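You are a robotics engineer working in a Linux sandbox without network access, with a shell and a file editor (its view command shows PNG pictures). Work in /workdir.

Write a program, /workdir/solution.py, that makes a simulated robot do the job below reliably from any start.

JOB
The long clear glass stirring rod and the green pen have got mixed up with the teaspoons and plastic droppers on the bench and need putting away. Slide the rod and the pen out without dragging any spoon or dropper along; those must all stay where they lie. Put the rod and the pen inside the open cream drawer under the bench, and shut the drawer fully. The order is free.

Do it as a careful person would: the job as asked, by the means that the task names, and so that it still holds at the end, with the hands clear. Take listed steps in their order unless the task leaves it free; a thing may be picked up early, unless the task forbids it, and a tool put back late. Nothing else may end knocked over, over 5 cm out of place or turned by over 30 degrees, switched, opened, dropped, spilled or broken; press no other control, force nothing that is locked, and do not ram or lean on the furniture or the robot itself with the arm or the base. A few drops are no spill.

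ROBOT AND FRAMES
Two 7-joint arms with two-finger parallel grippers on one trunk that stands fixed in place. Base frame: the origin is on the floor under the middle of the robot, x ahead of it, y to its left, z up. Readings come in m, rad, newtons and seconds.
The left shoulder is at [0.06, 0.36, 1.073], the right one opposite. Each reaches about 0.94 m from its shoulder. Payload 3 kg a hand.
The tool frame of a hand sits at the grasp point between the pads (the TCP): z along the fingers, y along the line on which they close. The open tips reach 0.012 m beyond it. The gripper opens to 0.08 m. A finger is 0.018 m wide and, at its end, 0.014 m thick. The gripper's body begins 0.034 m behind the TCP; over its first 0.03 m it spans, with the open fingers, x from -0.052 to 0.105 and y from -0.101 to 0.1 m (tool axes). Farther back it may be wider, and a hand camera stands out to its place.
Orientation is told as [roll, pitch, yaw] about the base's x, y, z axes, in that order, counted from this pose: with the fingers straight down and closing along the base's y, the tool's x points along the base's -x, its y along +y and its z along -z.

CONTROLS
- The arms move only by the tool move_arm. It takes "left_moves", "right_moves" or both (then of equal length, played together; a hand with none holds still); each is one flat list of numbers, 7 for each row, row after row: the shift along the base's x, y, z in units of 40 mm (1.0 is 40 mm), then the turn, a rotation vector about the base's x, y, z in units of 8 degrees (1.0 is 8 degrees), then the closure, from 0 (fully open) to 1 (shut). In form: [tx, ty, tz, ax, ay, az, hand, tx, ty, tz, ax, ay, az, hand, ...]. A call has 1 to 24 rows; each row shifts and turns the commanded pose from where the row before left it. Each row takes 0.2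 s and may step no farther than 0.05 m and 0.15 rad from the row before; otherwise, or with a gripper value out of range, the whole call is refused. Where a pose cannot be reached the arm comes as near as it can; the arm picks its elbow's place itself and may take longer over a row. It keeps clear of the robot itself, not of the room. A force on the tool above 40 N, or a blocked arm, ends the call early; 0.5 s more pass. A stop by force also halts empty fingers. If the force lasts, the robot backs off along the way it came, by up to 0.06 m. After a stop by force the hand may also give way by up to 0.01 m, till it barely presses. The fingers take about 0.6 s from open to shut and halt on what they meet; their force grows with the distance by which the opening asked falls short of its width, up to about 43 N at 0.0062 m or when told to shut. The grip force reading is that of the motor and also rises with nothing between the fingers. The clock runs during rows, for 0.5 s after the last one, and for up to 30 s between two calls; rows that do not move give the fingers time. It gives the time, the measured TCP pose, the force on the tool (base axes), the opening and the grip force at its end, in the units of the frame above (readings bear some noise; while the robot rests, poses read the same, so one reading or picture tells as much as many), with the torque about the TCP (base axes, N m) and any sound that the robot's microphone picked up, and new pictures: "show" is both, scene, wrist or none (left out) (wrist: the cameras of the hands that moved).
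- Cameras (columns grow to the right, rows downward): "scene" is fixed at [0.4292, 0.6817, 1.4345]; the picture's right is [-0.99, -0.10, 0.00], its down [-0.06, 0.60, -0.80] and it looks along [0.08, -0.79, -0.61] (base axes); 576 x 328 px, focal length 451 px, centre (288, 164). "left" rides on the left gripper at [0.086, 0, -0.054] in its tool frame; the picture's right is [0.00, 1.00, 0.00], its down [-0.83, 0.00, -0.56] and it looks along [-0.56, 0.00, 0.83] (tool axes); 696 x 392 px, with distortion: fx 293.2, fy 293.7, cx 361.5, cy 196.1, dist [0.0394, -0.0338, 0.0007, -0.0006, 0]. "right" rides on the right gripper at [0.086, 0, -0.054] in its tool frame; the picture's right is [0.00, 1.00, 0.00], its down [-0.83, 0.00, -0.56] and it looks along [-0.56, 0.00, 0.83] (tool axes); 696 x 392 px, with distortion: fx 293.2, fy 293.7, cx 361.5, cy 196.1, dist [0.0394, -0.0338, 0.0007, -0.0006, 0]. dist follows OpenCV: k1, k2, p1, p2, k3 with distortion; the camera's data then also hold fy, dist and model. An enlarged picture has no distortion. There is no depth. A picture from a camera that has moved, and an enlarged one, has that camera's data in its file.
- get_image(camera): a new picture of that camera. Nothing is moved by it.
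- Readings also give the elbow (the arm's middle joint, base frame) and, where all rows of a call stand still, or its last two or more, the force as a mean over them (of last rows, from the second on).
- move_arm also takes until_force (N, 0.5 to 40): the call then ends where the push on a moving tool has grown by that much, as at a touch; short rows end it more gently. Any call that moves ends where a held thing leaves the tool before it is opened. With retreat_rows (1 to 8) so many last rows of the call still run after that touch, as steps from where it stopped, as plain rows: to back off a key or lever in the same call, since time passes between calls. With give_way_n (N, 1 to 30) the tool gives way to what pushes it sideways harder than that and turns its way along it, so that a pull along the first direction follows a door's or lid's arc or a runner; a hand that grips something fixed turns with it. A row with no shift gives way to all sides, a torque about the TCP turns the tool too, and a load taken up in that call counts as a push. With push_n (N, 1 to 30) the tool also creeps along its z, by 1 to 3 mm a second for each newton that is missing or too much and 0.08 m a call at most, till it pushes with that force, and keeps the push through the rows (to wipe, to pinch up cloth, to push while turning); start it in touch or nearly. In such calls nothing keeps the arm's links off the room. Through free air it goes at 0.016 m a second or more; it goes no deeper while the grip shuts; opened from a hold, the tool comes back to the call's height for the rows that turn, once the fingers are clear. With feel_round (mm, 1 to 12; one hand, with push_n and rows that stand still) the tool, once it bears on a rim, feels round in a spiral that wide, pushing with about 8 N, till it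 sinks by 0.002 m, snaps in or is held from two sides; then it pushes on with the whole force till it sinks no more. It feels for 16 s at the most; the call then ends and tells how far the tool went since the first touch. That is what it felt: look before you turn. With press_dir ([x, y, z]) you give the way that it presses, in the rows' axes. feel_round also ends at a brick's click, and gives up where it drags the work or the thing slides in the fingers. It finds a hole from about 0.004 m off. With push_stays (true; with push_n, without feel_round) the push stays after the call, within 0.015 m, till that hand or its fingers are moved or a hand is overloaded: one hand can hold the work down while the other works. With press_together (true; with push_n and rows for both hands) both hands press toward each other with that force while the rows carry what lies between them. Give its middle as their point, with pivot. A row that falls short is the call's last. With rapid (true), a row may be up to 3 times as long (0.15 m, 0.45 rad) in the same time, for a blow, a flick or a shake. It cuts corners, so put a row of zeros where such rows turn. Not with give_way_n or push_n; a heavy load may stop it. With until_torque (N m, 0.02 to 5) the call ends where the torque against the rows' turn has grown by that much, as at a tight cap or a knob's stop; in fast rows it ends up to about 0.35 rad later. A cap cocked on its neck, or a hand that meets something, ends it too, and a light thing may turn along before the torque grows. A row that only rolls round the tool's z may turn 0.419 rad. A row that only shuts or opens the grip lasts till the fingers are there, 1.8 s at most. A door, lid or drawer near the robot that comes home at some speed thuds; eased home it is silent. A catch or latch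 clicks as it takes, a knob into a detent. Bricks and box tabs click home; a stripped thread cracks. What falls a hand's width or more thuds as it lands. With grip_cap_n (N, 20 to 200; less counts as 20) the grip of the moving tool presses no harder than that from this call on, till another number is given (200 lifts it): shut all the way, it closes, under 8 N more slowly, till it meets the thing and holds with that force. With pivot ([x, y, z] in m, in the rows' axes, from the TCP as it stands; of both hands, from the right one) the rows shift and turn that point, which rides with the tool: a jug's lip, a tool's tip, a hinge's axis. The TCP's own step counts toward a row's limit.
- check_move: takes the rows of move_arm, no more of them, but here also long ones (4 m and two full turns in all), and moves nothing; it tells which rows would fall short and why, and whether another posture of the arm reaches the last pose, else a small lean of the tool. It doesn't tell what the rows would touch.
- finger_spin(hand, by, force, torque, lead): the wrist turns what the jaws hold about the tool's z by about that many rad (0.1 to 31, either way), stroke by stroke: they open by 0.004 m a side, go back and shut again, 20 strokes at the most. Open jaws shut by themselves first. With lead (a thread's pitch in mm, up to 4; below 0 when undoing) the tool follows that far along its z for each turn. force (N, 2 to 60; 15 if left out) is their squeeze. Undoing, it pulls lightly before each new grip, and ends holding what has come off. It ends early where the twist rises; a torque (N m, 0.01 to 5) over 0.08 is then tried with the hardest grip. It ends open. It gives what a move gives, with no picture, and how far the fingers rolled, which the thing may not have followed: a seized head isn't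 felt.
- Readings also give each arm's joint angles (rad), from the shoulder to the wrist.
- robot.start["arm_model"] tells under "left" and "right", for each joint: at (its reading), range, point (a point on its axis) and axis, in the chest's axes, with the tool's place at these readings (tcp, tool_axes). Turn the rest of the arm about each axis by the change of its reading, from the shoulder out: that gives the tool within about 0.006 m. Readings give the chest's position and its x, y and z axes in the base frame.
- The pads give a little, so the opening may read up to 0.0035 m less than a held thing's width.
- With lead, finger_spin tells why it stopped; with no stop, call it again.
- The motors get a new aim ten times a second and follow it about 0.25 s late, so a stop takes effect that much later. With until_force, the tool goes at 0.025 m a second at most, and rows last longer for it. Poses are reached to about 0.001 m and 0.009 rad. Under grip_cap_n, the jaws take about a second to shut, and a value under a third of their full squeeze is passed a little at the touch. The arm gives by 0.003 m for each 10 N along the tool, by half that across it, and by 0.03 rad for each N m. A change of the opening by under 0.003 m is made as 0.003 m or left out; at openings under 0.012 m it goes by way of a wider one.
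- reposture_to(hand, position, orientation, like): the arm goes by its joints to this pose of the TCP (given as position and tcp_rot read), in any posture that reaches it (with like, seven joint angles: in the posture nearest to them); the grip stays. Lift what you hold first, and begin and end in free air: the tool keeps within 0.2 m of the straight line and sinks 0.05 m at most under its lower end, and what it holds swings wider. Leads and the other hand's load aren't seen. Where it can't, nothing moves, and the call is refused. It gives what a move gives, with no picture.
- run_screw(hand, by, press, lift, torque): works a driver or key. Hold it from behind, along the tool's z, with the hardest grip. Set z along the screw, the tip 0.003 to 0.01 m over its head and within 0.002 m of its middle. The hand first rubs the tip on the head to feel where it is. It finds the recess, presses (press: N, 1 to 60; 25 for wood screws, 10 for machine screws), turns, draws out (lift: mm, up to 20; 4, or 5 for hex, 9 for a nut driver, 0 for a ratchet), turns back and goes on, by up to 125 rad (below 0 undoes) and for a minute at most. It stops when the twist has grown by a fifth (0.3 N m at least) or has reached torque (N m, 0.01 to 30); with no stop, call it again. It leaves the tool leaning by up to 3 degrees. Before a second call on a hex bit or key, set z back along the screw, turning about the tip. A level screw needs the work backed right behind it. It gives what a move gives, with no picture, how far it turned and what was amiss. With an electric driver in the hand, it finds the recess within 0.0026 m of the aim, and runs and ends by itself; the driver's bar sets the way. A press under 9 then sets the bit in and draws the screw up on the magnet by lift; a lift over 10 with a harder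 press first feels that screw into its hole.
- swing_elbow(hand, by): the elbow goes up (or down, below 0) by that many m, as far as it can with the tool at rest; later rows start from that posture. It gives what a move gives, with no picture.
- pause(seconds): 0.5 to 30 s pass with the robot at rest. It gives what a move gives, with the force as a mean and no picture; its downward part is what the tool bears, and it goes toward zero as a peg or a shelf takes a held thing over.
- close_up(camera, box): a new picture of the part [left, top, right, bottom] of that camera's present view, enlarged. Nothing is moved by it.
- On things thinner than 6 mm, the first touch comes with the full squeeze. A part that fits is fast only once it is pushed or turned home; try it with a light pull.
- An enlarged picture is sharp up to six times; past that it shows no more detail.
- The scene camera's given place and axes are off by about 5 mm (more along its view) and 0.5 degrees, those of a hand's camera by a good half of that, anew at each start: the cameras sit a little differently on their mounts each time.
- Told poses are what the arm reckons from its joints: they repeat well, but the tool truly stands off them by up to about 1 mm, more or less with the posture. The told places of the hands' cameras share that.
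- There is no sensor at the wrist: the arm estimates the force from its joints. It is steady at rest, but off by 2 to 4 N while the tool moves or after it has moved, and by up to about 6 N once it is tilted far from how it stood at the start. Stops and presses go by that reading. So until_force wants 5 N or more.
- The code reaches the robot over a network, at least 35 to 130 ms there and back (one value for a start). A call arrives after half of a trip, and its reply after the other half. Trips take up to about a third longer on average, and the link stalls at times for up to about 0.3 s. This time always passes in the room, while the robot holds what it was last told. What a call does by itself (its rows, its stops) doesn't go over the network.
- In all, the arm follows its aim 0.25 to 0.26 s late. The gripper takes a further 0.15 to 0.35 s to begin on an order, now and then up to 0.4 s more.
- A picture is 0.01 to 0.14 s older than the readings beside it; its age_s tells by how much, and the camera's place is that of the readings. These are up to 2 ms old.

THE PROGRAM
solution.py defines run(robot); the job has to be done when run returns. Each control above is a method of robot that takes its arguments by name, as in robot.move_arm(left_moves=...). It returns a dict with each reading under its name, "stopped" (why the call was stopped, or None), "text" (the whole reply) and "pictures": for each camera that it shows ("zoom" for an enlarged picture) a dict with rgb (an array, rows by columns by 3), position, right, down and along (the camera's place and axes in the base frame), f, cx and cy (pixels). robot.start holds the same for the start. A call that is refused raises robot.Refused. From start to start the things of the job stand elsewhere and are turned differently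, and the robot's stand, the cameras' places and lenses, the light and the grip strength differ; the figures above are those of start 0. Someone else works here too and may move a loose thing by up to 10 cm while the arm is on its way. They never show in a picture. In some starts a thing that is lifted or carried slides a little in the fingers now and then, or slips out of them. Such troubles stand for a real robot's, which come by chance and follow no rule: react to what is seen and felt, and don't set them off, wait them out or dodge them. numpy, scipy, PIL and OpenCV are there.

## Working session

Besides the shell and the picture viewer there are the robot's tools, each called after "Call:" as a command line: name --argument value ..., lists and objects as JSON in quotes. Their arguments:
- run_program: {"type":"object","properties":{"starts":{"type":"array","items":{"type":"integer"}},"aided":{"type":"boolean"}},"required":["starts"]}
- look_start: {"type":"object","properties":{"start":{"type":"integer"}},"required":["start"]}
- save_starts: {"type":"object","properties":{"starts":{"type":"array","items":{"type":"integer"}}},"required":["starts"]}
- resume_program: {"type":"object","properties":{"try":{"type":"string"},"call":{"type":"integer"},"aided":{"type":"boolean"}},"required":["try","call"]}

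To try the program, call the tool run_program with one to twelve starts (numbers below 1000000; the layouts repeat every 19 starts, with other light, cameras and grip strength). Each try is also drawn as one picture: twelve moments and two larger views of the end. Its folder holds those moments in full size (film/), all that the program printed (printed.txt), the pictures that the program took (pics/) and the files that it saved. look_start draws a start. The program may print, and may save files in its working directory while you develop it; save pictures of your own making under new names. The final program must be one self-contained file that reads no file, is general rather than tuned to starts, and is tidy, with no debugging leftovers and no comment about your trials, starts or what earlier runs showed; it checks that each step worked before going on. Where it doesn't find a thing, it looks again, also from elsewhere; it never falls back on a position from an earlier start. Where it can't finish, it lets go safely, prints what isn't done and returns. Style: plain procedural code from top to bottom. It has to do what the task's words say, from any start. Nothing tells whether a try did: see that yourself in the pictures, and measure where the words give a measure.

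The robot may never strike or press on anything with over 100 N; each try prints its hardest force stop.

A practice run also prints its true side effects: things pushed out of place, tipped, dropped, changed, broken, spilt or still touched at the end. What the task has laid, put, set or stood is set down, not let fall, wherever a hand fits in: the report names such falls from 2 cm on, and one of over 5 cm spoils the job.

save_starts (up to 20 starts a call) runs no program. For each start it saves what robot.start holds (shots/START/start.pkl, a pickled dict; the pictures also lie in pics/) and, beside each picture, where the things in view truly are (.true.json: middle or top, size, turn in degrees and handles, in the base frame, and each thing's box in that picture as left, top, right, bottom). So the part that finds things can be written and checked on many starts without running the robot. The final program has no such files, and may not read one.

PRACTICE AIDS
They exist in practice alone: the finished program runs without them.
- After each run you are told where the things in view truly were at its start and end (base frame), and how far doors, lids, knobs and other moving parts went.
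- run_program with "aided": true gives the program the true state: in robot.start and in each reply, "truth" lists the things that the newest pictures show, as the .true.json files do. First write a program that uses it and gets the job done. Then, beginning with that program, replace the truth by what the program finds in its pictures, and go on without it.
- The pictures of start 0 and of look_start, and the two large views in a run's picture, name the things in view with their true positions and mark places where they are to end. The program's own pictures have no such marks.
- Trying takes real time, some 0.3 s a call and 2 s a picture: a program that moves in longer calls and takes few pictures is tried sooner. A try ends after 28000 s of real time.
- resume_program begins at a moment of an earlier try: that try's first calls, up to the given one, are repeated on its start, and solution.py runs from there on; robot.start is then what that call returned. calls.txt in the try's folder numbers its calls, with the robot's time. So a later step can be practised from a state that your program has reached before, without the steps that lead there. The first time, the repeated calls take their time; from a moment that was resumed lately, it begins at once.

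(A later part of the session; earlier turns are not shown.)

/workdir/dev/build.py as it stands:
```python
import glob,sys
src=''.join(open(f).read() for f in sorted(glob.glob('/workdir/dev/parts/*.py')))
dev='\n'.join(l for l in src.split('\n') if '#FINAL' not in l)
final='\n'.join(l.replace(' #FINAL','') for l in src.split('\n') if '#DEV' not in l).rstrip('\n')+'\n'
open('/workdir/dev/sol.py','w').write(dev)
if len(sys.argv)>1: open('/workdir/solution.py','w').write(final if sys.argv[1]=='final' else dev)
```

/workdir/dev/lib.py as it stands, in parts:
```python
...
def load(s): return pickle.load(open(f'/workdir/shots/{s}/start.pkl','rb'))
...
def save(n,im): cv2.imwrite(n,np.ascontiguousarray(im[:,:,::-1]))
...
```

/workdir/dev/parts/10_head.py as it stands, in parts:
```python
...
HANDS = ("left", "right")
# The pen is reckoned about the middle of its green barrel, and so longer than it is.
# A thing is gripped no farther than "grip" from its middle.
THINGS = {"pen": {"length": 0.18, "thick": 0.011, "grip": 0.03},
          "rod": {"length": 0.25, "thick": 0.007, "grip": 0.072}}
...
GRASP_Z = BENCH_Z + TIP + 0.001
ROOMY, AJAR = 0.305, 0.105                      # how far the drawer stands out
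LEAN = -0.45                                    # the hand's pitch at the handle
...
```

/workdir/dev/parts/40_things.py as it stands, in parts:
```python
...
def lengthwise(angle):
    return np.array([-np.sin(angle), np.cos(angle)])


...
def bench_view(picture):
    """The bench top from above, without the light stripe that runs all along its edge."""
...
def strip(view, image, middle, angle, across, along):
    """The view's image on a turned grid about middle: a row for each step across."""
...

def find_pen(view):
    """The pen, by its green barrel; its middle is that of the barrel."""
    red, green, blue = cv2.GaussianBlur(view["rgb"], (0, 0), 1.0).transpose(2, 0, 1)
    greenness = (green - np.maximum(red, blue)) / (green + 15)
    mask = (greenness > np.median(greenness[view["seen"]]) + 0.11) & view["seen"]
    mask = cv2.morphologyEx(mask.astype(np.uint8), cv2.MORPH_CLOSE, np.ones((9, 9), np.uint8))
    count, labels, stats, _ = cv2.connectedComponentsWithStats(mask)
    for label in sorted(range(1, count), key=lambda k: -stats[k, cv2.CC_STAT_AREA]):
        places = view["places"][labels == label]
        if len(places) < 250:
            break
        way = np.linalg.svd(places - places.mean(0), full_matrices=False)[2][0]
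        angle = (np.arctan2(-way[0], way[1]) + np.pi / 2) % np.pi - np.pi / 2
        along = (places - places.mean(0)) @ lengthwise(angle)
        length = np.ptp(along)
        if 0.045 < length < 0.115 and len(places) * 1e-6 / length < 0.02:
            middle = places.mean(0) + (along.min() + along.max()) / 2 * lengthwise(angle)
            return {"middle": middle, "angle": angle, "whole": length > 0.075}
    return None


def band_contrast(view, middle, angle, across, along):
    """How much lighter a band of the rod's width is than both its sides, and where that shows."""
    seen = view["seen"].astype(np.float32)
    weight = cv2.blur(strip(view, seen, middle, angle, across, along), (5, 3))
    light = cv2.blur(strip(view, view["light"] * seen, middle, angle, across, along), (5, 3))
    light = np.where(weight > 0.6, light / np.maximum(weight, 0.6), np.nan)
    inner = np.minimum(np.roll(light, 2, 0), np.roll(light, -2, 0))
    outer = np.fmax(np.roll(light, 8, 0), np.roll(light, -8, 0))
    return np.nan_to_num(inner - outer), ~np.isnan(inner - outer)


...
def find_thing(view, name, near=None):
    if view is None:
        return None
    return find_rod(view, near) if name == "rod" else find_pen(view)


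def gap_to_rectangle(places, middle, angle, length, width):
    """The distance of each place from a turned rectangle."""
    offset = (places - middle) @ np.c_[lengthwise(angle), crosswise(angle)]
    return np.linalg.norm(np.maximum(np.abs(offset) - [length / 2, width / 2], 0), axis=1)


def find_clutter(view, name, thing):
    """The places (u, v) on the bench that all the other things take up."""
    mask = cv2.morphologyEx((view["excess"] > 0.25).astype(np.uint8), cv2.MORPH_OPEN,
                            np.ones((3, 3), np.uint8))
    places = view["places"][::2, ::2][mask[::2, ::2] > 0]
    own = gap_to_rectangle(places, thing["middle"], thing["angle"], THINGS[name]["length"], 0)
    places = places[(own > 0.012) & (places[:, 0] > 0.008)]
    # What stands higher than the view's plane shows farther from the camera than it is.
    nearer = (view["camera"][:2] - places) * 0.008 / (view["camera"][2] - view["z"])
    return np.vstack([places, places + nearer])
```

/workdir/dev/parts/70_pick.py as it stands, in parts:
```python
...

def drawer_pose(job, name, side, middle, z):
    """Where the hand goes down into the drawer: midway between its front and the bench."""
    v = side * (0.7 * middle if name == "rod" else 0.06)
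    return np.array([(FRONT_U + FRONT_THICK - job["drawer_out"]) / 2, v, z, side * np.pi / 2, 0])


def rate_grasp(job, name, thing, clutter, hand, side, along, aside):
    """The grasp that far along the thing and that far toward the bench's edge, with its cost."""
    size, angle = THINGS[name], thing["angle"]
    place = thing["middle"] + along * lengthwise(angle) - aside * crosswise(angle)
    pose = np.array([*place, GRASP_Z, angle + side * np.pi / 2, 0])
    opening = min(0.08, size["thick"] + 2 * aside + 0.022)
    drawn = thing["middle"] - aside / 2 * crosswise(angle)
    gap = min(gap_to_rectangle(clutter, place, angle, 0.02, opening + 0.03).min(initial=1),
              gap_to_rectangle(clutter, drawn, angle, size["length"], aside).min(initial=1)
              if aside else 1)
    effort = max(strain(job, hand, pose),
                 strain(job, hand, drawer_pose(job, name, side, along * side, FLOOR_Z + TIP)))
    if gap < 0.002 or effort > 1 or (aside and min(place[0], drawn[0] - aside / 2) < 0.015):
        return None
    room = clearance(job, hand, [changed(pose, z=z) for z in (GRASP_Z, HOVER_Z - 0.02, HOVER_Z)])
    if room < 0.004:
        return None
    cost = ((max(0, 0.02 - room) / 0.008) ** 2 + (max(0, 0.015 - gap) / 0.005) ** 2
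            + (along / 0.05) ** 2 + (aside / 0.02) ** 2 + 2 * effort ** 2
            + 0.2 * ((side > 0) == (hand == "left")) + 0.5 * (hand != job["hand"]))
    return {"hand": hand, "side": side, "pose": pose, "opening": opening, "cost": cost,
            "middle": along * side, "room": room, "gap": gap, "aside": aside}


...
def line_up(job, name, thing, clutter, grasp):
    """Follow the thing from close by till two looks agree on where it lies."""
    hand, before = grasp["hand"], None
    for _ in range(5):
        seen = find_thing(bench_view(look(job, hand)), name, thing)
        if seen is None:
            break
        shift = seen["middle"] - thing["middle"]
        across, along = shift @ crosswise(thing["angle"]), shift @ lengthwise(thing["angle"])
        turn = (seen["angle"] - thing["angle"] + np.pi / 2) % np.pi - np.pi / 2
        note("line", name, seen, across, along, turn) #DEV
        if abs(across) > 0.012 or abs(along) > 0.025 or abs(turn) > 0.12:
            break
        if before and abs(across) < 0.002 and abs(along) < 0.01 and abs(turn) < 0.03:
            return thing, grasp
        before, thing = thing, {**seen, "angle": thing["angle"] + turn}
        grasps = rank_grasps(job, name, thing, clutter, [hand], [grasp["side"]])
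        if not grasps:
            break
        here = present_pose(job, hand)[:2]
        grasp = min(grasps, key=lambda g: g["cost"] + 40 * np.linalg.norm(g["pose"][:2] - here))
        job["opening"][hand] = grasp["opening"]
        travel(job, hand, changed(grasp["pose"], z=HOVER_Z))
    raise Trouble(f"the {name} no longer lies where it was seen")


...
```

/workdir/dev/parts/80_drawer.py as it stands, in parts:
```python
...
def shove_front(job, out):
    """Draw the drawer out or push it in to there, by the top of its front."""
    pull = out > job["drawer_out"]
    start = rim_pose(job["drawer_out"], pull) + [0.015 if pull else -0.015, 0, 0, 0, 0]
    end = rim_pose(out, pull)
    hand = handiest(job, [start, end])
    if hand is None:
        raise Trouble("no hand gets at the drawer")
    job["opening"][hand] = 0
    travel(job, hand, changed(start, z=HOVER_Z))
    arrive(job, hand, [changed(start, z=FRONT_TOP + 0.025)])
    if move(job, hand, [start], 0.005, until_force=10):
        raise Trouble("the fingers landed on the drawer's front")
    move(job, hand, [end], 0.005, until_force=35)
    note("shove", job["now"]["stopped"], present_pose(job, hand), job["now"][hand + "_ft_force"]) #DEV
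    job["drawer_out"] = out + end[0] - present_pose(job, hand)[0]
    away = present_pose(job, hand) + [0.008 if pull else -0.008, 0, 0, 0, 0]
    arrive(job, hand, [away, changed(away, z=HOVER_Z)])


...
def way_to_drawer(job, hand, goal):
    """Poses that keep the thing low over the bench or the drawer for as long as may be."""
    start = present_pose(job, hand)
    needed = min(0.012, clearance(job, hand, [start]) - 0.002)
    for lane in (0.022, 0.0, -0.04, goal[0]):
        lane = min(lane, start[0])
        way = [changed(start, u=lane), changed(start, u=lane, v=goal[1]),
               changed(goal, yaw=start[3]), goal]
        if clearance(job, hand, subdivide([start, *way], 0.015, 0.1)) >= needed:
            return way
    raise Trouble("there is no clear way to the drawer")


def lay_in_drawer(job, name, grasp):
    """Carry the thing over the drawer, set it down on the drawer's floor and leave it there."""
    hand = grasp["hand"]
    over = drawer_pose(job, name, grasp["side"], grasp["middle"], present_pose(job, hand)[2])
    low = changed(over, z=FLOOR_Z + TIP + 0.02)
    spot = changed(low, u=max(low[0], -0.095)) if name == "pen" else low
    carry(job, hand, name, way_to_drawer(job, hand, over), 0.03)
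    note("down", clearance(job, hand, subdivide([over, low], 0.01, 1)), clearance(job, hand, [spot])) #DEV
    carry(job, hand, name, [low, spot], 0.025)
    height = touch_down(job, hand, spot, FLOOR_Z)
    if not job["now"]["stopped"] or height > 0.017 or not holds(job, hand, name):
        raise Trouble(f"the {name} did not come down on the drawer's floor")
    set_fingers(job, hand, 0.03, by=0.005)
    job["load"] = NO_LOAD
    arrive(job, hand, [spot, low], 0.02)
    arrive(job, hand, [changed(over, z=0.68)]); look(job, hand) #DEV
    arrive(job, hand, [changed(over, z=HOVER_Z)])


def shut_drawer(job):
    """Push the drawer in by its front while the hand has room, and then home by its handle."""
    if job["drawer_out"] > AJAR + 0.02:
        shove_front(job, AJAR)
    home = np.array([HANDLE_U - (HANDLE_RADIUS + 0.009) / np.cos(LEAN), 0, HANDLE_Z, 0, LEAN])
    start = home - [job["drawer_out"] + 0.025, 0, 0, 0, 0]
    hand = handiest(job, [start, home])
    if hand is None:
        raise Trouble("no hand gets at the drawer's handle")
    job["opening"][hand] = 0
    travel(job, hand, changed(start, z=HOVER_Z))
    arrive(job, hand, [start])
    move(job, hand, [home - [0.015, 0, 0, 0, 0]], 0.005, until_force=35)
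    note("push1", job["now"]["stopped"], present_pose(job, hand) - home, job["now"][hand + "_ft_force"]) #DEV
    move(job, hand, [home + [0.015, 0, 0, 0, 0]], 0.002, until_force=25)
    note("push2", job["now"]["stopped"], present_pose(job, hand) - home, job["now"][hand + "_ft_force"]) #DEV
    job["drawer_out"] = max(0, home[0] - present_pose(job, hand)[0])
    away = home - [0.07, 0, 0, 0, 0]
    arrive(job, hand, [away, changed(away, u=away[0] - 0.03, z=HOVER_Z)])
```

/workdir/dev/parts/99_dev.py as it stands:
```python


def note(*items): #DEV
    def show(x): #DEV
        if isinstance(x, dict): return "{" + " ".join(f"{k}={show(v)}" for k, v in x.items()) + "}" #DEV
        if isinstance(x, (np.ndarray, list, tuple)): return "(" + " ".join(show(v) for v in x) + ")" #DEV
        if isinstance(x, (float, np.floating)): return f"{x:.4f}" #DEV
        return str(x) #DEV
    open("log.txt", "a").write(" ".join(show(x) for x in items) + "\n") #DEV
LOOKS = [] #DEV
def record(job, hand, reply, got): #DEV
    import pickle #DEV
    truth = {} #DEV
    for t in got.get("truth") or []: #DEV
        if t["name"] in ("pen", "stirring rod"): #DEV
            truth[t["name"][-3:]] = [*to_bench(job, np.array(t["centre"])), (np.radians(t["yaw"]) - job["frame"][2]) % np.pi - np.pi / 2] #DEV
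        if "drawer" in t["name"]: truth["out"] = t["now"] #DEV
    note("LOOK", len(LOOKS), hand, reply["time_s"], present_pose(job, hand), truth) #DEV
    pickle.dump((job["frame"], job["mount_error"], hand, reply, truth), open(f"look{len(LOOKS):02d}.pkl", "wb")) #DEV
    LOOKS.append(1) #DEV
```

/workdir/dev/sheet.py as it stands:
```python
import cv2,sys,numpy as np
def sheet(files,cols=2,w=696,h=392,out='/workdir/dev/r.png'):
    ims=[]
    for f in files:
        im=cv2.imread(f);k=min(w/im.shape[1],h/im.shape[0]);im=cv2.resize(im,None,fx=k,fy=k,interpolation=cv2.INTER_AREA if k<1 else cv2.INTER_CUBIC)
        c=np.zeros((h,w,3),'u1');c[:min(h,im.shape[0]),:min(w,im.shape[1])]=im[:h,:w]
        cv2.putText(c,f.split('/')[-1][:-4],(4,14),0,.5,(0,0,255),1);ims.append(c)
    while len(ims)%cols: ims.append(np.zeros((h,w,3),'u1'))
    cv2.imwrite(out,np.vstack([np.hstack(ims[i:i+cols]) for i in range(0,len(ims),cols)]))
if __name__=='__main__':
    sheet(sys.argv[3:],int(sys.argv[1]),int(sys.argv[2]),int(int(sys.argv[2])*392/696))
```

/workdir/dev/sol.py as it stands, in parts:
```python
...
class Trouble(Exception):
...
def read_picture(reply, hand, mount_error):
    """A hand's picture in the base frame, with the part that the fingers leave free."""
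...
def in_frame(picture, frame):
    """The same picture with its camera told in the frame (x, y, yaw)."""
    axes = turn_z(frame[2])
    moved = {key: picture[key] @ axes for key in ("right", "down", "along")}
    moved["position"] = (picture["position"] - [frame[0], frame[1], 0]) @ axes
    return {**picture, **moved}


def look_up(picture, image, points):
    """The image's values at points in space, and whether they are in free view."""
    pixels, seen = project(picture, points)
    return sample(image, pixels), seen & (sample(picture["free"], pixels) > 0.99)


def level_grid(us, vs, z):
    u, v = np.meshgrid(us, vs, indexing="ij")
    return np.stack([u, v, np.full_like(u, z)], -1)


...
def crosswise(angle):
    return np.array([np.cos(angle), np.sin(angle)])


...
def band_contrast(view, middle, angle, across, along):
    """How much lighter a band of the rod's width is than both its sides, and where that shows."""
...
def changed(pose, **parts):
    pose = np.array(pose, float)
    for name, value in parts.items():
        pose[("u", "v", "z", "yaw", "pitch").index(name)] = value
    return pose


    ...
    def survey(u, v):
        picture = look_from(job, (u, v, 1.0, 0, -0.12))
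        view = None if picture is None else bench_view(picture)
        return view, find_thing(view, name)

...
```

View /workdir/dev/r.png

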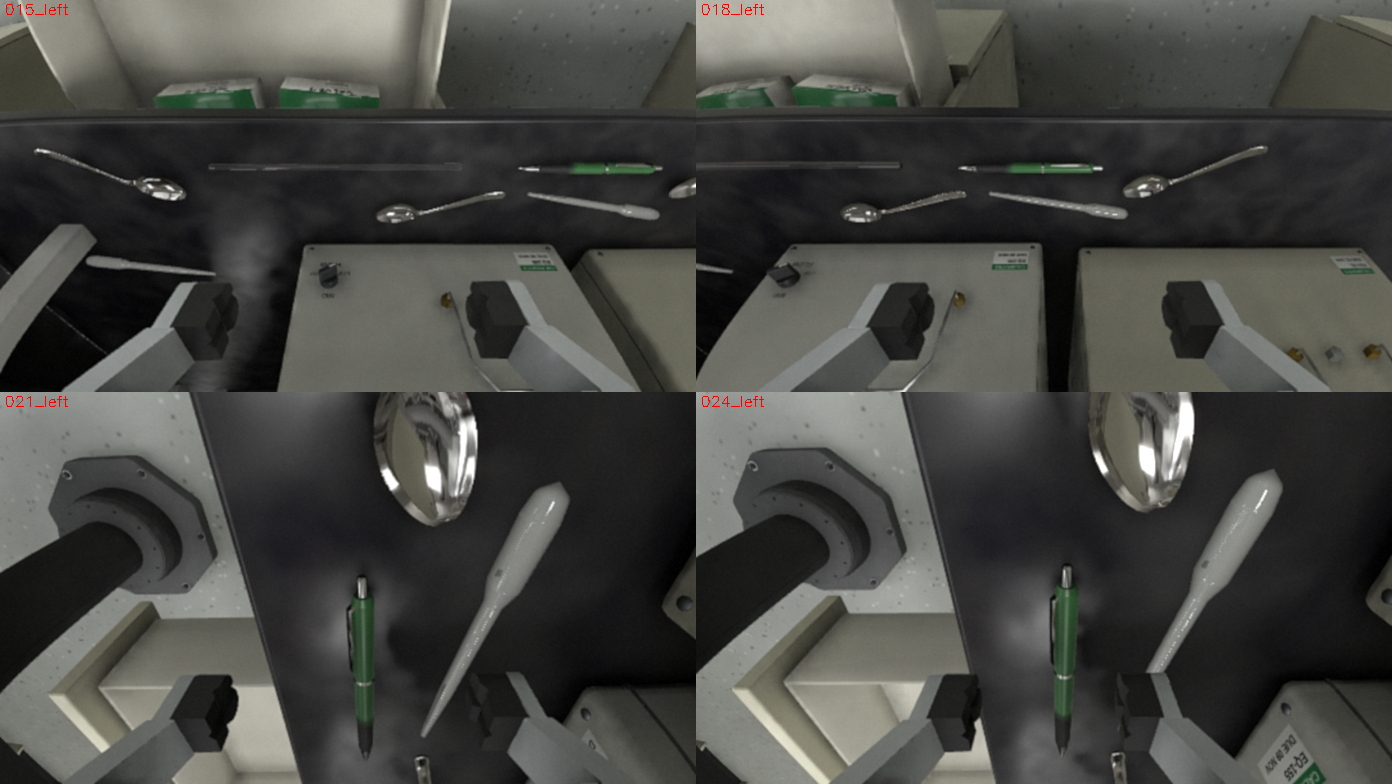

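```bash
cd /workdir/dev; python3 - <<'E'
s=open('parts/40_things.py').read()
a=s.index('def find_pen(view):');b=s.index('def band_contrast')
s=s[:a]+'''def find_barrel(view):
    """The middle, angle and length of the pen's green barrel."""
    red, green, blue = cv2.GaussianBlur(view["rgb"], (0, 0), 1.0).transpose(2, 0, 1)
    greenness = (green - np.maximum(red, blue)) / (green + 15)
    mask = (greenness > np.median(greenness[view["seen"]]) + 0.11) & view["seen"]
    mask = cv2.morphologyEx(mask.astype(np.uint8), cv2.MORPH_CLOSE, np.ones((9, 9), np.uint8))
    count, labels, stats, _ = cv2.connectedComponentsWithStats(mask)
    for label in sorted(range(1, count), key=lambda k: -stats[k, cv2.CC_STAT_AREA]):
        places = view["places"][labels == label]
        if len(places) < 250:
            break
        way = np.linalg.svd(places - places.mean(0), full_matrices=False)[2][0]
        angle = (np.arctan2(-way[0], way[1]) + np.pi / 2) % np.pi - np.pi / 2
        along = (places - places.mean(0)) @ lengthwise(angle)
        length = np.ptp(along)
        if 0.045 < length < 0.115 and len(places) * 1e-6 / length < 0.02:
            middle = places.mean(0) + (along.min() + along.max()) / 2 * lengthwise(angle)
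            return middle, angle, length
    return None


def find_pen(view, near=None):
    """The pen, by its barrel and by the side on which its bright tip lies."""
    barrel = find_barrel(view)
    if barrel is None:
        return None
    middle, angle, length = barrel
    grid = np.arange(-0.005, 0.0051, 0.001), np.arange(-0.09, 0.0901, 0.001)
    bright = strip(view, view["excess"], middle, angle, *grid).max(0)
    seen = strip(view, view["seen"].astype(np.float32), middle, angle, *grid).mean()
    toward = near["tip"] @ lengthwise(angle) if near else bright[-20:].sum() - bright[:20].sum()
    tip = np.copysign(1, toward) * lengthwise(angle)
    return {"middle": middle + 0.021 * tip, "angle": angle, "tip": tip,
            "whole": length > 0.075 and seen > 0.98}


'''+s[b:]
s=s.replace('else find_pen(view)','else find_pen(view, near)')
a=s.index('def find_clutter')
s=s[:a]+'''def find_clutter(view, name, thing):
    """The places (u, v) on the bench that the outlines of all the other things take up."""
    light = cv2.GaussianBlur(np.where(view["seen"], view["light"], 5), (0, 0), 0.8)
    sharp = light - cv2.erode(light, np.ones((9, 9), np.uint8)) > 0.3
    mask = (sharp & (view["excess"] > 0.2)).astype(np.uint8)
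    mask = cv2.morphologyEx(mask, cv2.MORPH_OPEN, np.ones((2, 2), np.uint8))
    mask &= cv2.erode(view["seen"].astype(np.uint8), np.ones((5, 5), np.uint8))
    places = view["places"][::2, ::2][mask[::2, ::2] > 0]
    own = gap_to_rectangle(places, thing["middle"], thing["angle"], THINGS[name]["length"] + 0.01, 0)
    places = places[(own > 0.013) & (places[:, 0] > 0.008)]
    # What stands higher than the view's plane shows farther from the camera than it is.
    nearer = (view["camera"][:2] - places) * 0.006 / (view["camera"][2] - view["z"])
    return np.vstack([places, places + nearer])


'''
open('parts/40_things.py','w').write(s)
s=open('parts/10_head.py').read()
s=s.replace("# The pen is reckoned about the middle of its green barrel, and so longer than it is.\n","")
s=s.replace('"length": 0.18, "thick": 0.011, "grip": 0.03','"length": 0.142, "thick": 0.011, "grip": 0.036').replace("0.305, 0.105","0.31, 0.105")
open('parts/10_head.py','w').write(s)
E
python3 build.py
cat > v_clut.py <<'E'
import lib,sol,pickle,numpy as np,cv2,sys,glob
sol.note=lambda *a:None
def show(p,name,near=None):
    v=sol.bench_view(p);th=sol.find_thing(v,name,near)
    g=sol.level_grid(np.arange(.24,-.01,-.001),np.arange(.55,-.2,-.001),.804)
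    im,seen=sol.look_up(p,p['rgb'],g);im=(255*(im/255.)**.6).astype('u1');im[~seen]=(0,0,90)
    px=lambda q:(int(round((.55-q[1])*1000)),int(round((.24-q[0])*1000)))
    if th:
        for q in sol.find_clutter(v,name,th): cv2.circle(im,px(q),0,(255,0,0),-1)
        L=sol.THINGS[name]['length']/2*sol.lengthwise(th['angle'])
        for q in (th['middle']+L,th['middle']-L,th['middle']): cv2.circle(im,px(q),5,(255,255,0),1)
    return im
def look(f):
    fr,me,h,r,tr=pickle.load(open(f,'rb'));return sol.in_frame(sol.read_picture(r,h,me[h]),fr)
if __name__=='__main__':
    ims=[]
    for s,k,n in [(1,2,'rod'),(2,2,'pen'),(7,2,'pen'),(12,2,'rod'),(15,2,'rod'),(17,1,'pen')]:
        fr,me,data=pickle.load(open(f'../runs/006_start{s}/survey.pkl','rb'));r,h=data[k]
        ims.append(show(sol.in_frame(sol.read_picture(r,h,me[h]),fr),n))
    for k in (2,3,4,5): ims.append(show(look(f'../runs/007_start3/look0{k}.pkl'),'pen'))
    lib.save('r.png',np.vstack([np.hstack(ims[i:i+2]) for i in range(0,len(ims),2)]))
E
python3 v_clut.py
```

```text
(no output)
```

View /workdir/dev/r.png

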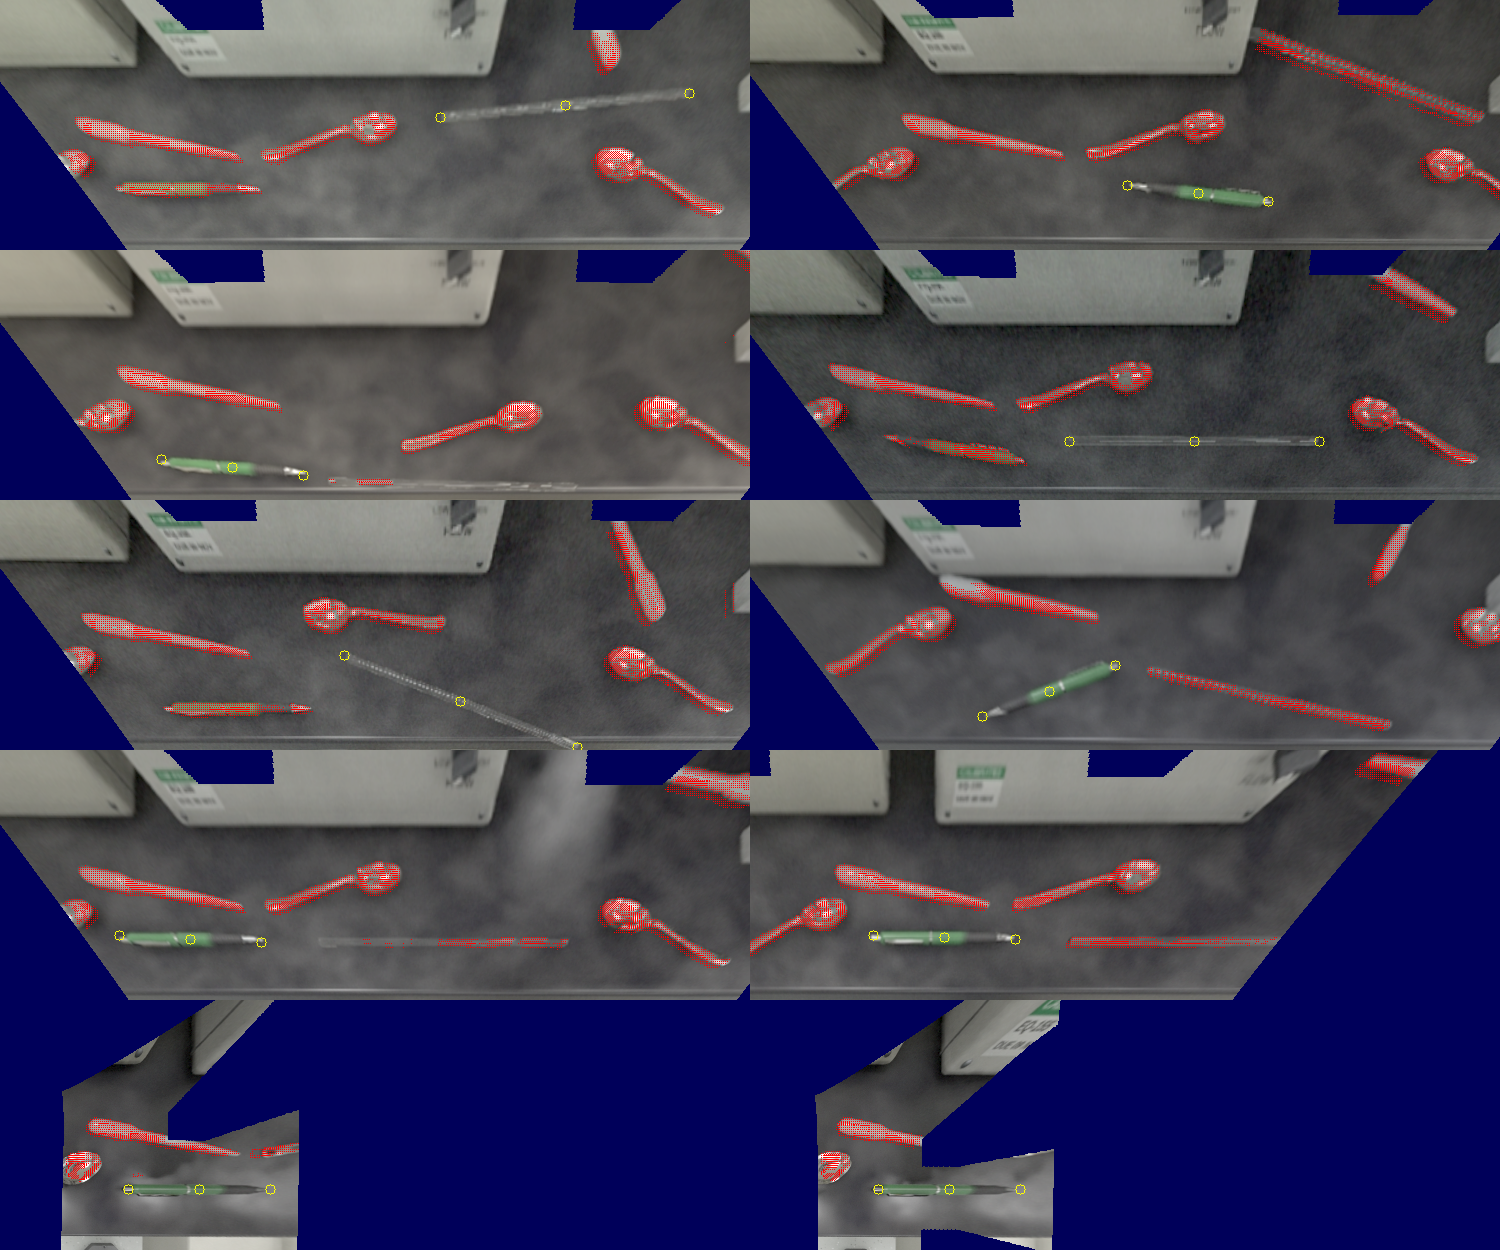

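```bash
cd /workdir/dev; python3 - <<'E'
s=open('parts/70_pick.py').read()
s=s.replace('''def drawer_pose(job, name, side, middle, z):
    """Where the hand goes down into the drawer: midway between its front and the bench."""
    v = side * (0.7 * middle if name == "rod" else 0.06)
''','''def drawer_pose(job, name, hand, side, middle, z):
    """Where the hand goes down into the drawer: midway between its front and the bench."""
    v = 0.7 * side * middle if name == "rod" else 0.06 * (1 if hand == "left" else -1)
''')
s=s.replace("drawer_pose(job, name, side, along","drawer_pose(job, name, hand, side, along")
s=s.replace('2 * aside + 0.022)','2 * aside + 0.016)')
open('parts/70_pick.py','w').write(s)
s=open('parts/80_drawer.py').read()
s=s.replace('drawer_pose(job, name, grasp["side"]','drawer_pose(job, name, hand, grasp["side"]')
s=s.replace('''        lane = min(lane, start[0])
        way = [changed(start, u=lane), changed(start, u=lane, v=goal[1]),
               changed(goal, yaw=start[3]), goal]
''','''        along = changed(start, u=min(lane, start[0]))
        way = [along, changed(along, v=np.clip(start[1], -0.13, 0.13)),
               changed(goal, yaw=start[3]), goal]
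''')
s=s.replace("until_force=35","until_force=38")
open('parts/80_drawer.py','w').write(s)
E
python3 build.py dev
```

```text
(no output)
```

Call:
run_program --starts '[3]' --aided true

```text
start 3: the program ran to its end; ended at 138 s after 68 calls; force stops 1, the hardest at 46 N; side effects: none; picture: runs/008_start3/film.png
truly, at the start (base frame, m): stirring rod middle [0.72, -0.012, 0.803], turned -90.0 degrees; valves drawer middle [0.61, -0.12, 0.622], slid to 0.25 (shut 0.0, open 0.38); pen middle [0.72, 0.238, 0.805], turned -90.0 degrees; teaspoon middle [0.77, 0.098, 0.807], turned -80.0 degrees; dropper middle [0.88, -0.263, 0.807], turned 75.0 degrees; teaspoon middle [0.725, -0.232, 0.807], turned 70.0 degrees; left instrument stand flow dial middle [0.82, -0.022, 0.86], turned to 0.0 degrees (shut 0.0, open 240.0); dropper middle [0.77, 0.268, 0.807], turned -100.0 degrees; teaspoon middle [0.725, 0.398, 0.807], turned -70.0 degrees; supply box middle [0.812, -0.205, 0.61], turned -85.0 degrees
truly, at the end (base frame, m): stirring rod middle [0.72, -0.012, 0.803], turned -90.0 degrees; valves drawer middle [0.86, -0.12, 0.622], slid to 0.0 (shut 0.0, open 0.38); pen middle [0.881, -0.093, 0.587], turned -90.0 degrees; teaspoon middle [0.77, 0.098, 0.807], turned -80.0 degrees; dropper middle [0.88, -0.263, 0.807], turned 75.0 degrees; teaspoon middle [0.725, -0.232, 0.807], turned 70.0 degrees; left instrument stand flow dial middle [0.82, -0.022, 0.86], turned to 0.0 degrees (shut 0.0, open 240.0); left instrument stand range dial middle [0.84, -0.022, 1.174], turned to 0.0 degrees (shut 0.0, open 240.0); left instrument stand zero dial middle [0.84, 0.033, 1.174], turned to 120.0 degrees (shut 0.0, open 240.0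)
truly, parts that move: valves drawer slides from 0 (shut) to 380 (open) mm: 250 at the start, -0 to 303.3 on the way, 0 at the end; left instrument stand flow dial turns from 0 (shut) to 240 (open) degrees: 0 at the start, 0 to 0 on the way, 0 at the end; eluents cupboard door turns from 0 (shut) to 100 (open) degrees: 0 at the start, 0 to 0 on the way, 0 at the end; left instrument stand range dial turns from 0 (shut) to 240 (open) degrees: 0 at the start, 0 to 0 on the way, 0 at the end; left instrument stand zero dial turns from 0 (shut) to 240 (open) degrees: 120 at the start, 120 to 120 on the way, 120 at the end
the rod no longer lies where it was seen
the rod no longer lies where it was seen
the rod no longer lies where it was seen
```

```bash
cd /workdir/runs/008_start3; cut -c1-260 log.txt | sed 's/stopped in row \([0-9]*\) (.* hand): the force on the tool changed.*tool got/TOUCH\1/'; cd ../../dev;  python3 sheet.py 2 696 $(ls ../runs/008_start3/pics/*[lt].png | grep -v 000_ | sed -n '7,10p;14,15p')
```

```text
frame (0.6731 -0.1214 0.0068) 0.7889
LOOK 0 left 7.1000 (-0.2003 0.0504 0.9695 -0.0018 0.1480) {rod=(0.0476 0.1091 0.8030 -0.0068) out=0.2500 pen=(0.0493 0.3591 0.8050 -0.0068)}
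drawer 0.2520 0.8600 0.1300
room 0.2520 0.3100
shove None (-0.2446 0.0014 0.7182 0.0033 0.1870) (18.4000 -2.8000 -5.8000)
LOOK 1 left 19.7000 (-0.1999 0.0498 0.9701 -0.0001 0.1480) {rod=(0.0476 0.1091 0.8030 -0.0068) out=0.3033 pen=(0.0493 0.3591 0.8050 -0.0068)}
drawer 0.3050 0.9700 0.1700
room 0.3050 0.3100
LOOK 2 left 21.8000 (-0.0294 0.1307 0.9992 -0.0036 -0.1150) {rod=(0.0476 0.1091 0.8030 -0.0068) out=0.3033 pen=(0.0493 0.3591 0.8050 -0.0068)}
LOOK 3 left 24.7000 (-0.0307 0.3592 1.0005 0.0045 -0.1270) {rod=(0.0476 0.1091 0.8030 -0.0068) out=0.3033 pen=(0.0493 0.3591 0.8050 -0.0068)}
found pen {middle=(0.0529 0.3570) angle=-0.0367 tip=(-0.0367 -0.9993) whole=True} 3836
plan {hand=left side=-1 pose=(0.0400 0.3875 0.8130 -1.6075 0.0000) opening=0.0550 cost=3.2517 middle=-0.0300 room=0.0199 gap=0.0073 aside=0.0140}
LOOK 4 left 29.4000 (0.0395 0.3883 0.8494 -1.6128 -0.0000) {rod=(0.0476 0.1091 0.8030 -0.0068) out=0.3033 pen=(0.0493 0.3591 0.8050 -0.0068)}
line pen {middle=(0.0511 0.3520) angle=-0.0021 tip=(-0.0021 -1.0000) whole=True} -0.0017 -0.0051 0.0346
LOOK 5 left 30.9000 (0.0370 0.3874 0.8502 -1.5748 0.0000) {rod=(0.0476 0.1091 0.8030 -0.0068) out=0.3033 pen=(0.0493 0.3591 0.8050 -0.0068)}
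line pen {middle=(0.0513 0.3520) angle=-0.0080 tip=(-0.0080 -1.0000) whole=True} 0.0002 0.0000 -0.0059
grasp {hand=left side=-1 pose=(0.0371 0.3880 0.8130 -1.5729 0.0000) opening=0.0550 cost=2.0314 middle=-0.0360 room=0.0219 gap=0.0099 aside=0.0140}
touch TOUCH9 (0.0373 0.3883 0.8124 -1.5658 0.0000) (1.5000 -0.3000 2.0000)
grip 0.0112 20.1000 (0.0366 0.3877 0.8134 -1.5738 0.0000)
slide 0.0200 (0.0120 0.0120)
down 0.0180 0.0139
touch TOUCH8 (-0.0953 0.0593 0.5963 -1.5728 -0.0020) (-1.2000 -0.7000 0.1000)
LOOK 6 left 57.0000 (-0.1278 0.0602 0.6799 -1.5618 0.0030) {rod=(0.0476 0.1091 0.8030 -0.0068) out=0.3033 pen=(-0.0949 0.0291 0.5870 -0.0068)}
LOOK 7 left 62.6000 (-0.0294 0.1291 0.9996 -0.0015 -0.1210) {rod=(0.0476 0.1091 0.8030 -0.0068) out=0.3033 pen=(-0.0949 0.0291 0.5870 -0.0068)}
rod {middle=(0.0482 0.1067) angle=-0.0087 whole=True score=0.5238}
found rod {middle=(0.0482 0.1067) angle=-0.0087 whole=True score=0.5238} 3472
plan {hand=left side=-1 pose=(0.0276 0.1549 0.8130 -1.5795 0.0000) opening=0.0650 cost=2.9231 middle=-0.0480 room=0.0126 gap=0.0210 aside=0.0210}
LOOK 8 left 69.0000 (0.0280 0.1556 0.8496 -1.5828 0.0020) {rod=(0.0476 0.1091 0.8030 -0.0068) out=0.3033 pen=(-0.0949 0.0291 0.5870 -0.0068)}
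rod {middle=(0.0338 0.0588) angle=-0.0087 whole=False score=0.0879}
LOOK 9 left 72.9000 (-0.0298 0.1291 0.9998 0.0002 -0.1220) {rod=(0.0476 0.1091 0.8030 -0.0068) out=0.3033 pen=(-0.0949 0.0291 0.5870 -0.0068)}
rod {middle=(0.0481 0.1086) angle=-0.0131 whole=True score=0.4793}
found rod {middle=(0.0481 0.1086) angle=-0.0131 whole=True score=0.4793} 3476
plan {hand=left side=-1 pose=(0.0418 0.1567 0.8130 -1.5839 0.0000) opening=0.0370 cost=2.6173 middle=-0.0480 room=0.0105 gap=0.0204 aside=0.0070}
LOOK 10 left 81.0000 (0.0421 0.1578 0.8491 -1.5808 0.0050) {rod=(0.0476 0.1091 0.8030 -0.0068) out=0.3033 pen=(-0.0949 0.0291 0.5870 -0.0068)}
rod {middle=(0.0335 0.3009) angle=-0.0175 whole=False score=0.0084}
LOOK 11 left 86.3000 (-0.0305 0.1294 1.0003 -0.0046 -0.1210) {rod=(0.0476 0.1091 0.8030 -0.0068) out=0.3033 pen=(-0.0949 0.0291 0.5870 -0.0068)}
rod {middle=(0.0487 0.1067) angle=-0.0044 whole=True score=0.4729}
found rod {middle=(0.0487 0.1067) angle=-0.0044 whole=True score=0.4729} 3470
plan {hand=left side=-1 pose=(0.0279 0.1548 0.8130 -1.5752 0.0000) opening=0.0650 cost=2.9141 middle=-0.0480 room=0.0127 gap=0.0214 aside=0.0210}
LOOK 12 left 92.4000 (0.0291 0.1548 0.8506 -1.5748 -0.0030) {rod=(0.0476 0.1091 0.8030 -0.0068) out=0.3033 pen=(-0.0949 0.0291 0.5870 -0.0068)}
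rod {middle=(0.0332 0.0608) angle=-0.0087 whole=False score=0.0913}
LOOK 13 left 96.4000 (-0.2007 0.0497 0.9695 0.0024 0.1500) {rod=(0.0476 0.1091 0.8030 -0.0068) out=0.3033 pen=(-0.0949 0.0291 0.5870 -0.0068)}
drawer 0.3060 0.9900 0.5800
shove None (-0.0907 -0.0009 0.7178 -0.0049 0.0090) (-16.5000 4.6000 3.7000)
push1 None (-0.0227 0.0001 -0.0013 -0.0027 0.0040) (-16.2000 -1.7000 -1.4000)
push2 stopped in row 17 (right hand): the force on the tool passed its limit at 46 N (the readings are from after the stop); the commanded pose is now the measured one (-0.0011 0.0008 -0.0022 0.0017 0.0120) (-2.1000 -0.8000 0.0000)
LOOK 14 right 138.3000 (-0.2001 0.0504 0.9706 0.0044 0.1500) {rod=(0.0476 0.1091 0.8030 -0.0068) out=0.0000 pen=(0.2080 0.0270 0.5870 -0.0068)}
drawer 0.0010 0.4700 0.1200
```

View /workdir/dev/r.png

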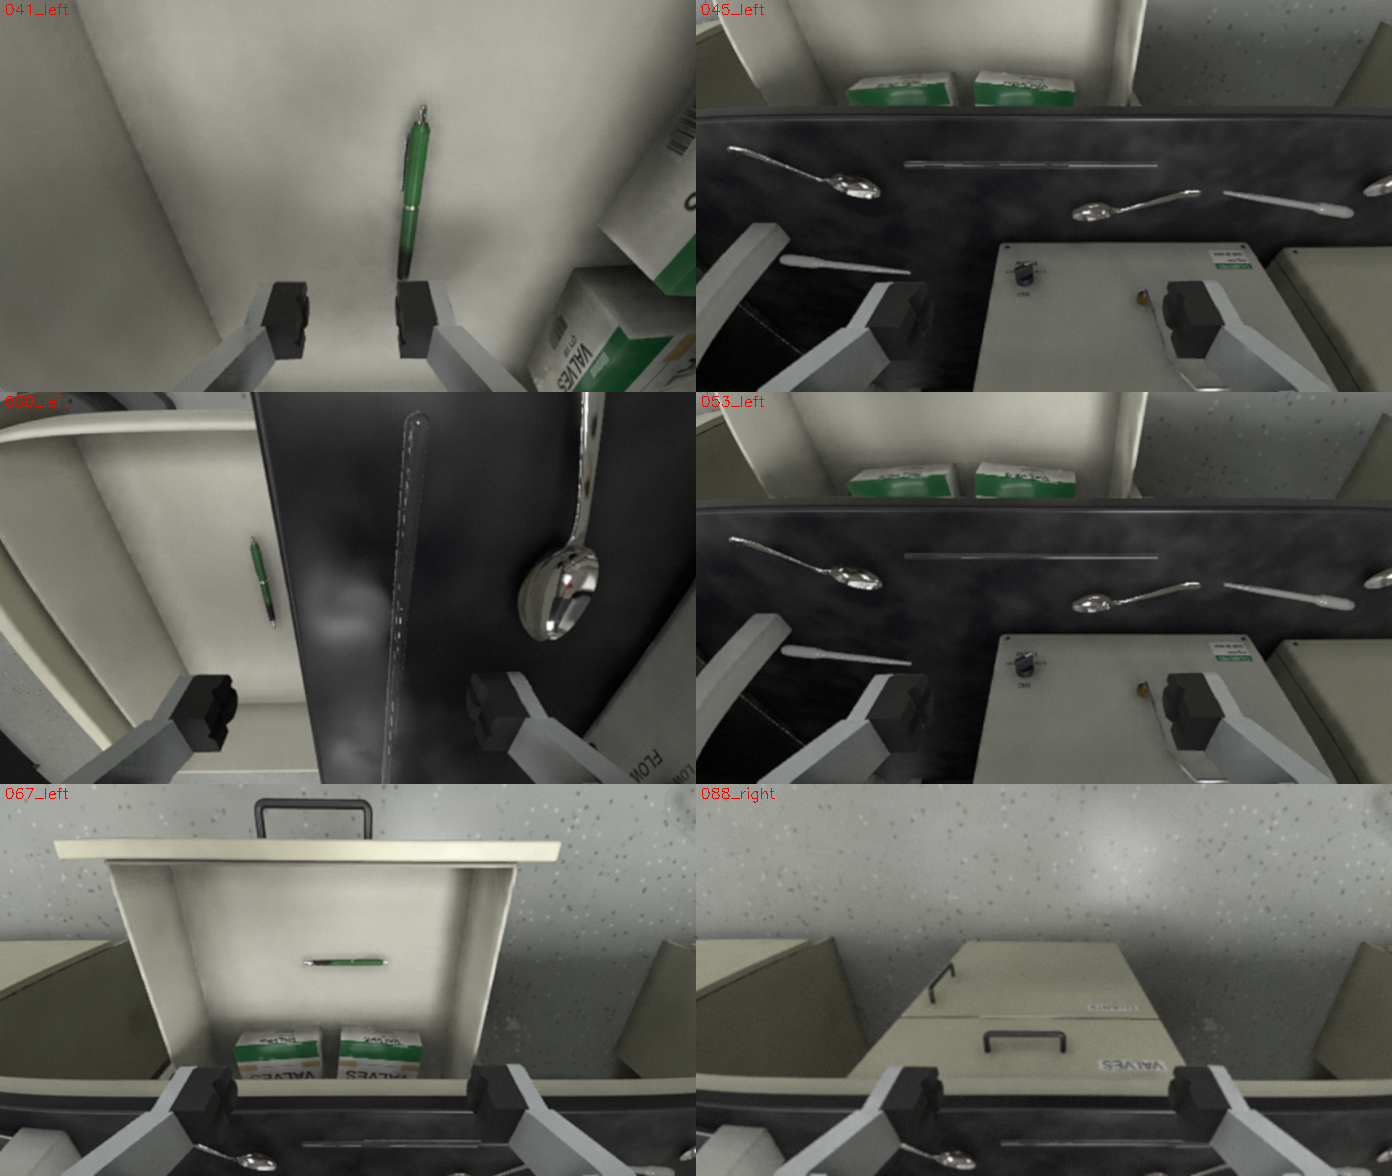

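```bash
cd /workdir/dev; cat > v_rod.py <<'E'
import lib,sol,pickle,numpy as np,cv2,sys
sol.note=lambda *a:None
def load(f):
    fr,me,h,r,tr=pickle.load(open(f,'rb'));return sol.in_frame(sol.read_picture(r,h,me[h]),fr),tr
if __name__=='__main__':
  ims=[]
  for f in sys.argv[1:]:
    p,tr=load(f);c=np.array(tr['rod'][:2]);a=tr['rod'][3];z=tr['rod'][2]
    ac,al=np.meshgrid(np.arange(-.03,.03,.0004),np.arange(-.18,.18,.0004),indexing='ij')
    g=c+ac[...,None]*sol.crosswise(a)+al[...,None]*sol.lengthwise(a);g=np.dstack([g,np.full(ac.shape,z)])
    im,seen=sol.look_up(p,p['rgb'],g);im=(255*(im/255.)**(.6 if z>.7 else 1)).astype('u1');im[~seen]=(0,0,90)
    if z>.7:
        v=sol.bench_view(p)
        con,sh=sol.band_contrast(v,c,a,np.arange(-.03,.03,.001),np.arange(-.18,.18,.001))
        k=np.clip(128+con*400,0,255).astype('u1');k=cv2.resize(k,im.shape[1::-1],interpolation=0)
    else: k=np.zeros(im.shape[:2],'u1')
    ims.append(np.hstack([im,np.dstack([k]*3)[:,::2]]))
  lib.save('r.png',np.vstack(ims))
E
python3 v_rod.py ../runs/008_start3/look{07,08,10,12}.pkl
```

```text
(no output)
```

View /workdir/dev/r.png

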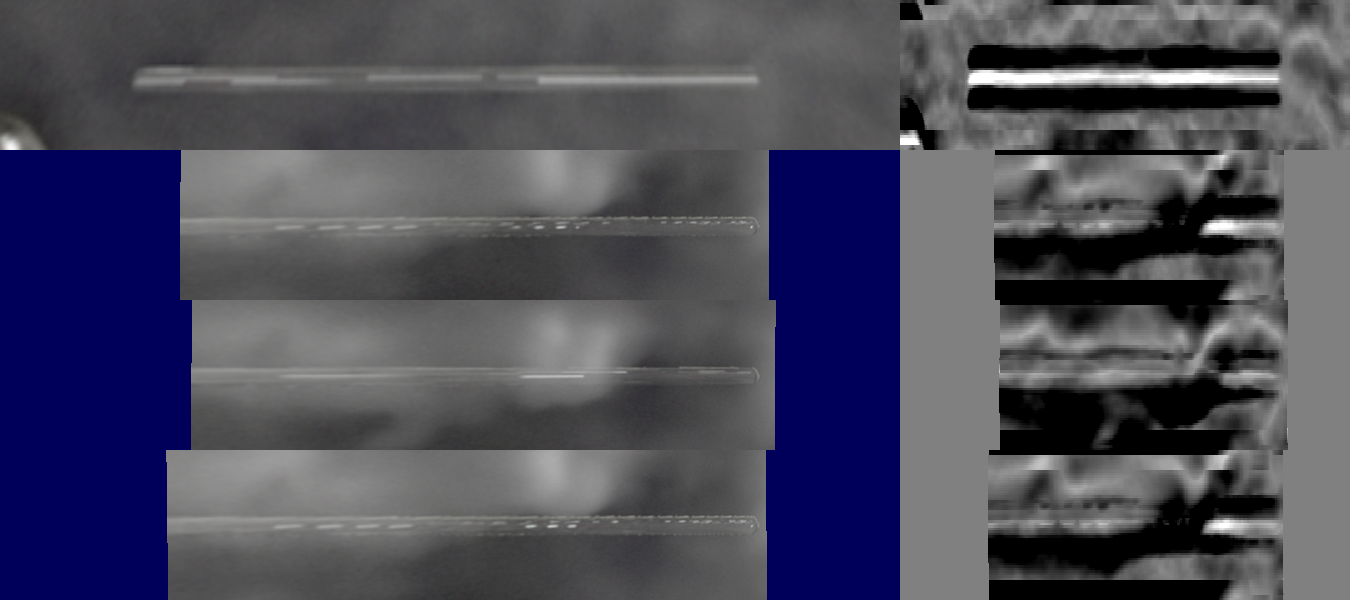

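```bash
cd /workdir/dev; python3 - <<'E'
s=open('parts/70_pick.py').read()
s=s.replace('''        if seen is None:
            break
''','''        if name == "rod" and "rod" in LOOKS[-1]: seen = {"middle": np.array(LOOKS[-1]["rod"][:2]), "angle": LOOKS[-1]["rod"][3]} #DEV
        if seen is None:
            break
''')
open('parts/70_pick.py','w').write(s)
s=open('parts/99_dev.py').read()
s=s.replace("LOOKS.append(1)","LOOKS.append(truth)")
s=s.replace('''        return str(x) #DEV''','''        return str(x).replace("the force on the tool changed by as much as was asked; the commanded pose now lies on the row's line, as far along as the tool got", "TOUCH") #DEV''').replace(":.4f}",":.4g}" if 0 else ":.4f}")
open('parts/99_dev.py','w').write(s)
s=open('parts/80_drawer.py').read()
s=s.replace("0.002, until_force=25","0.002, until_force=14")
open('parts/80_drawer.py','w').write(s)
E
python3 build.py dev
```

```text
(no output)
```

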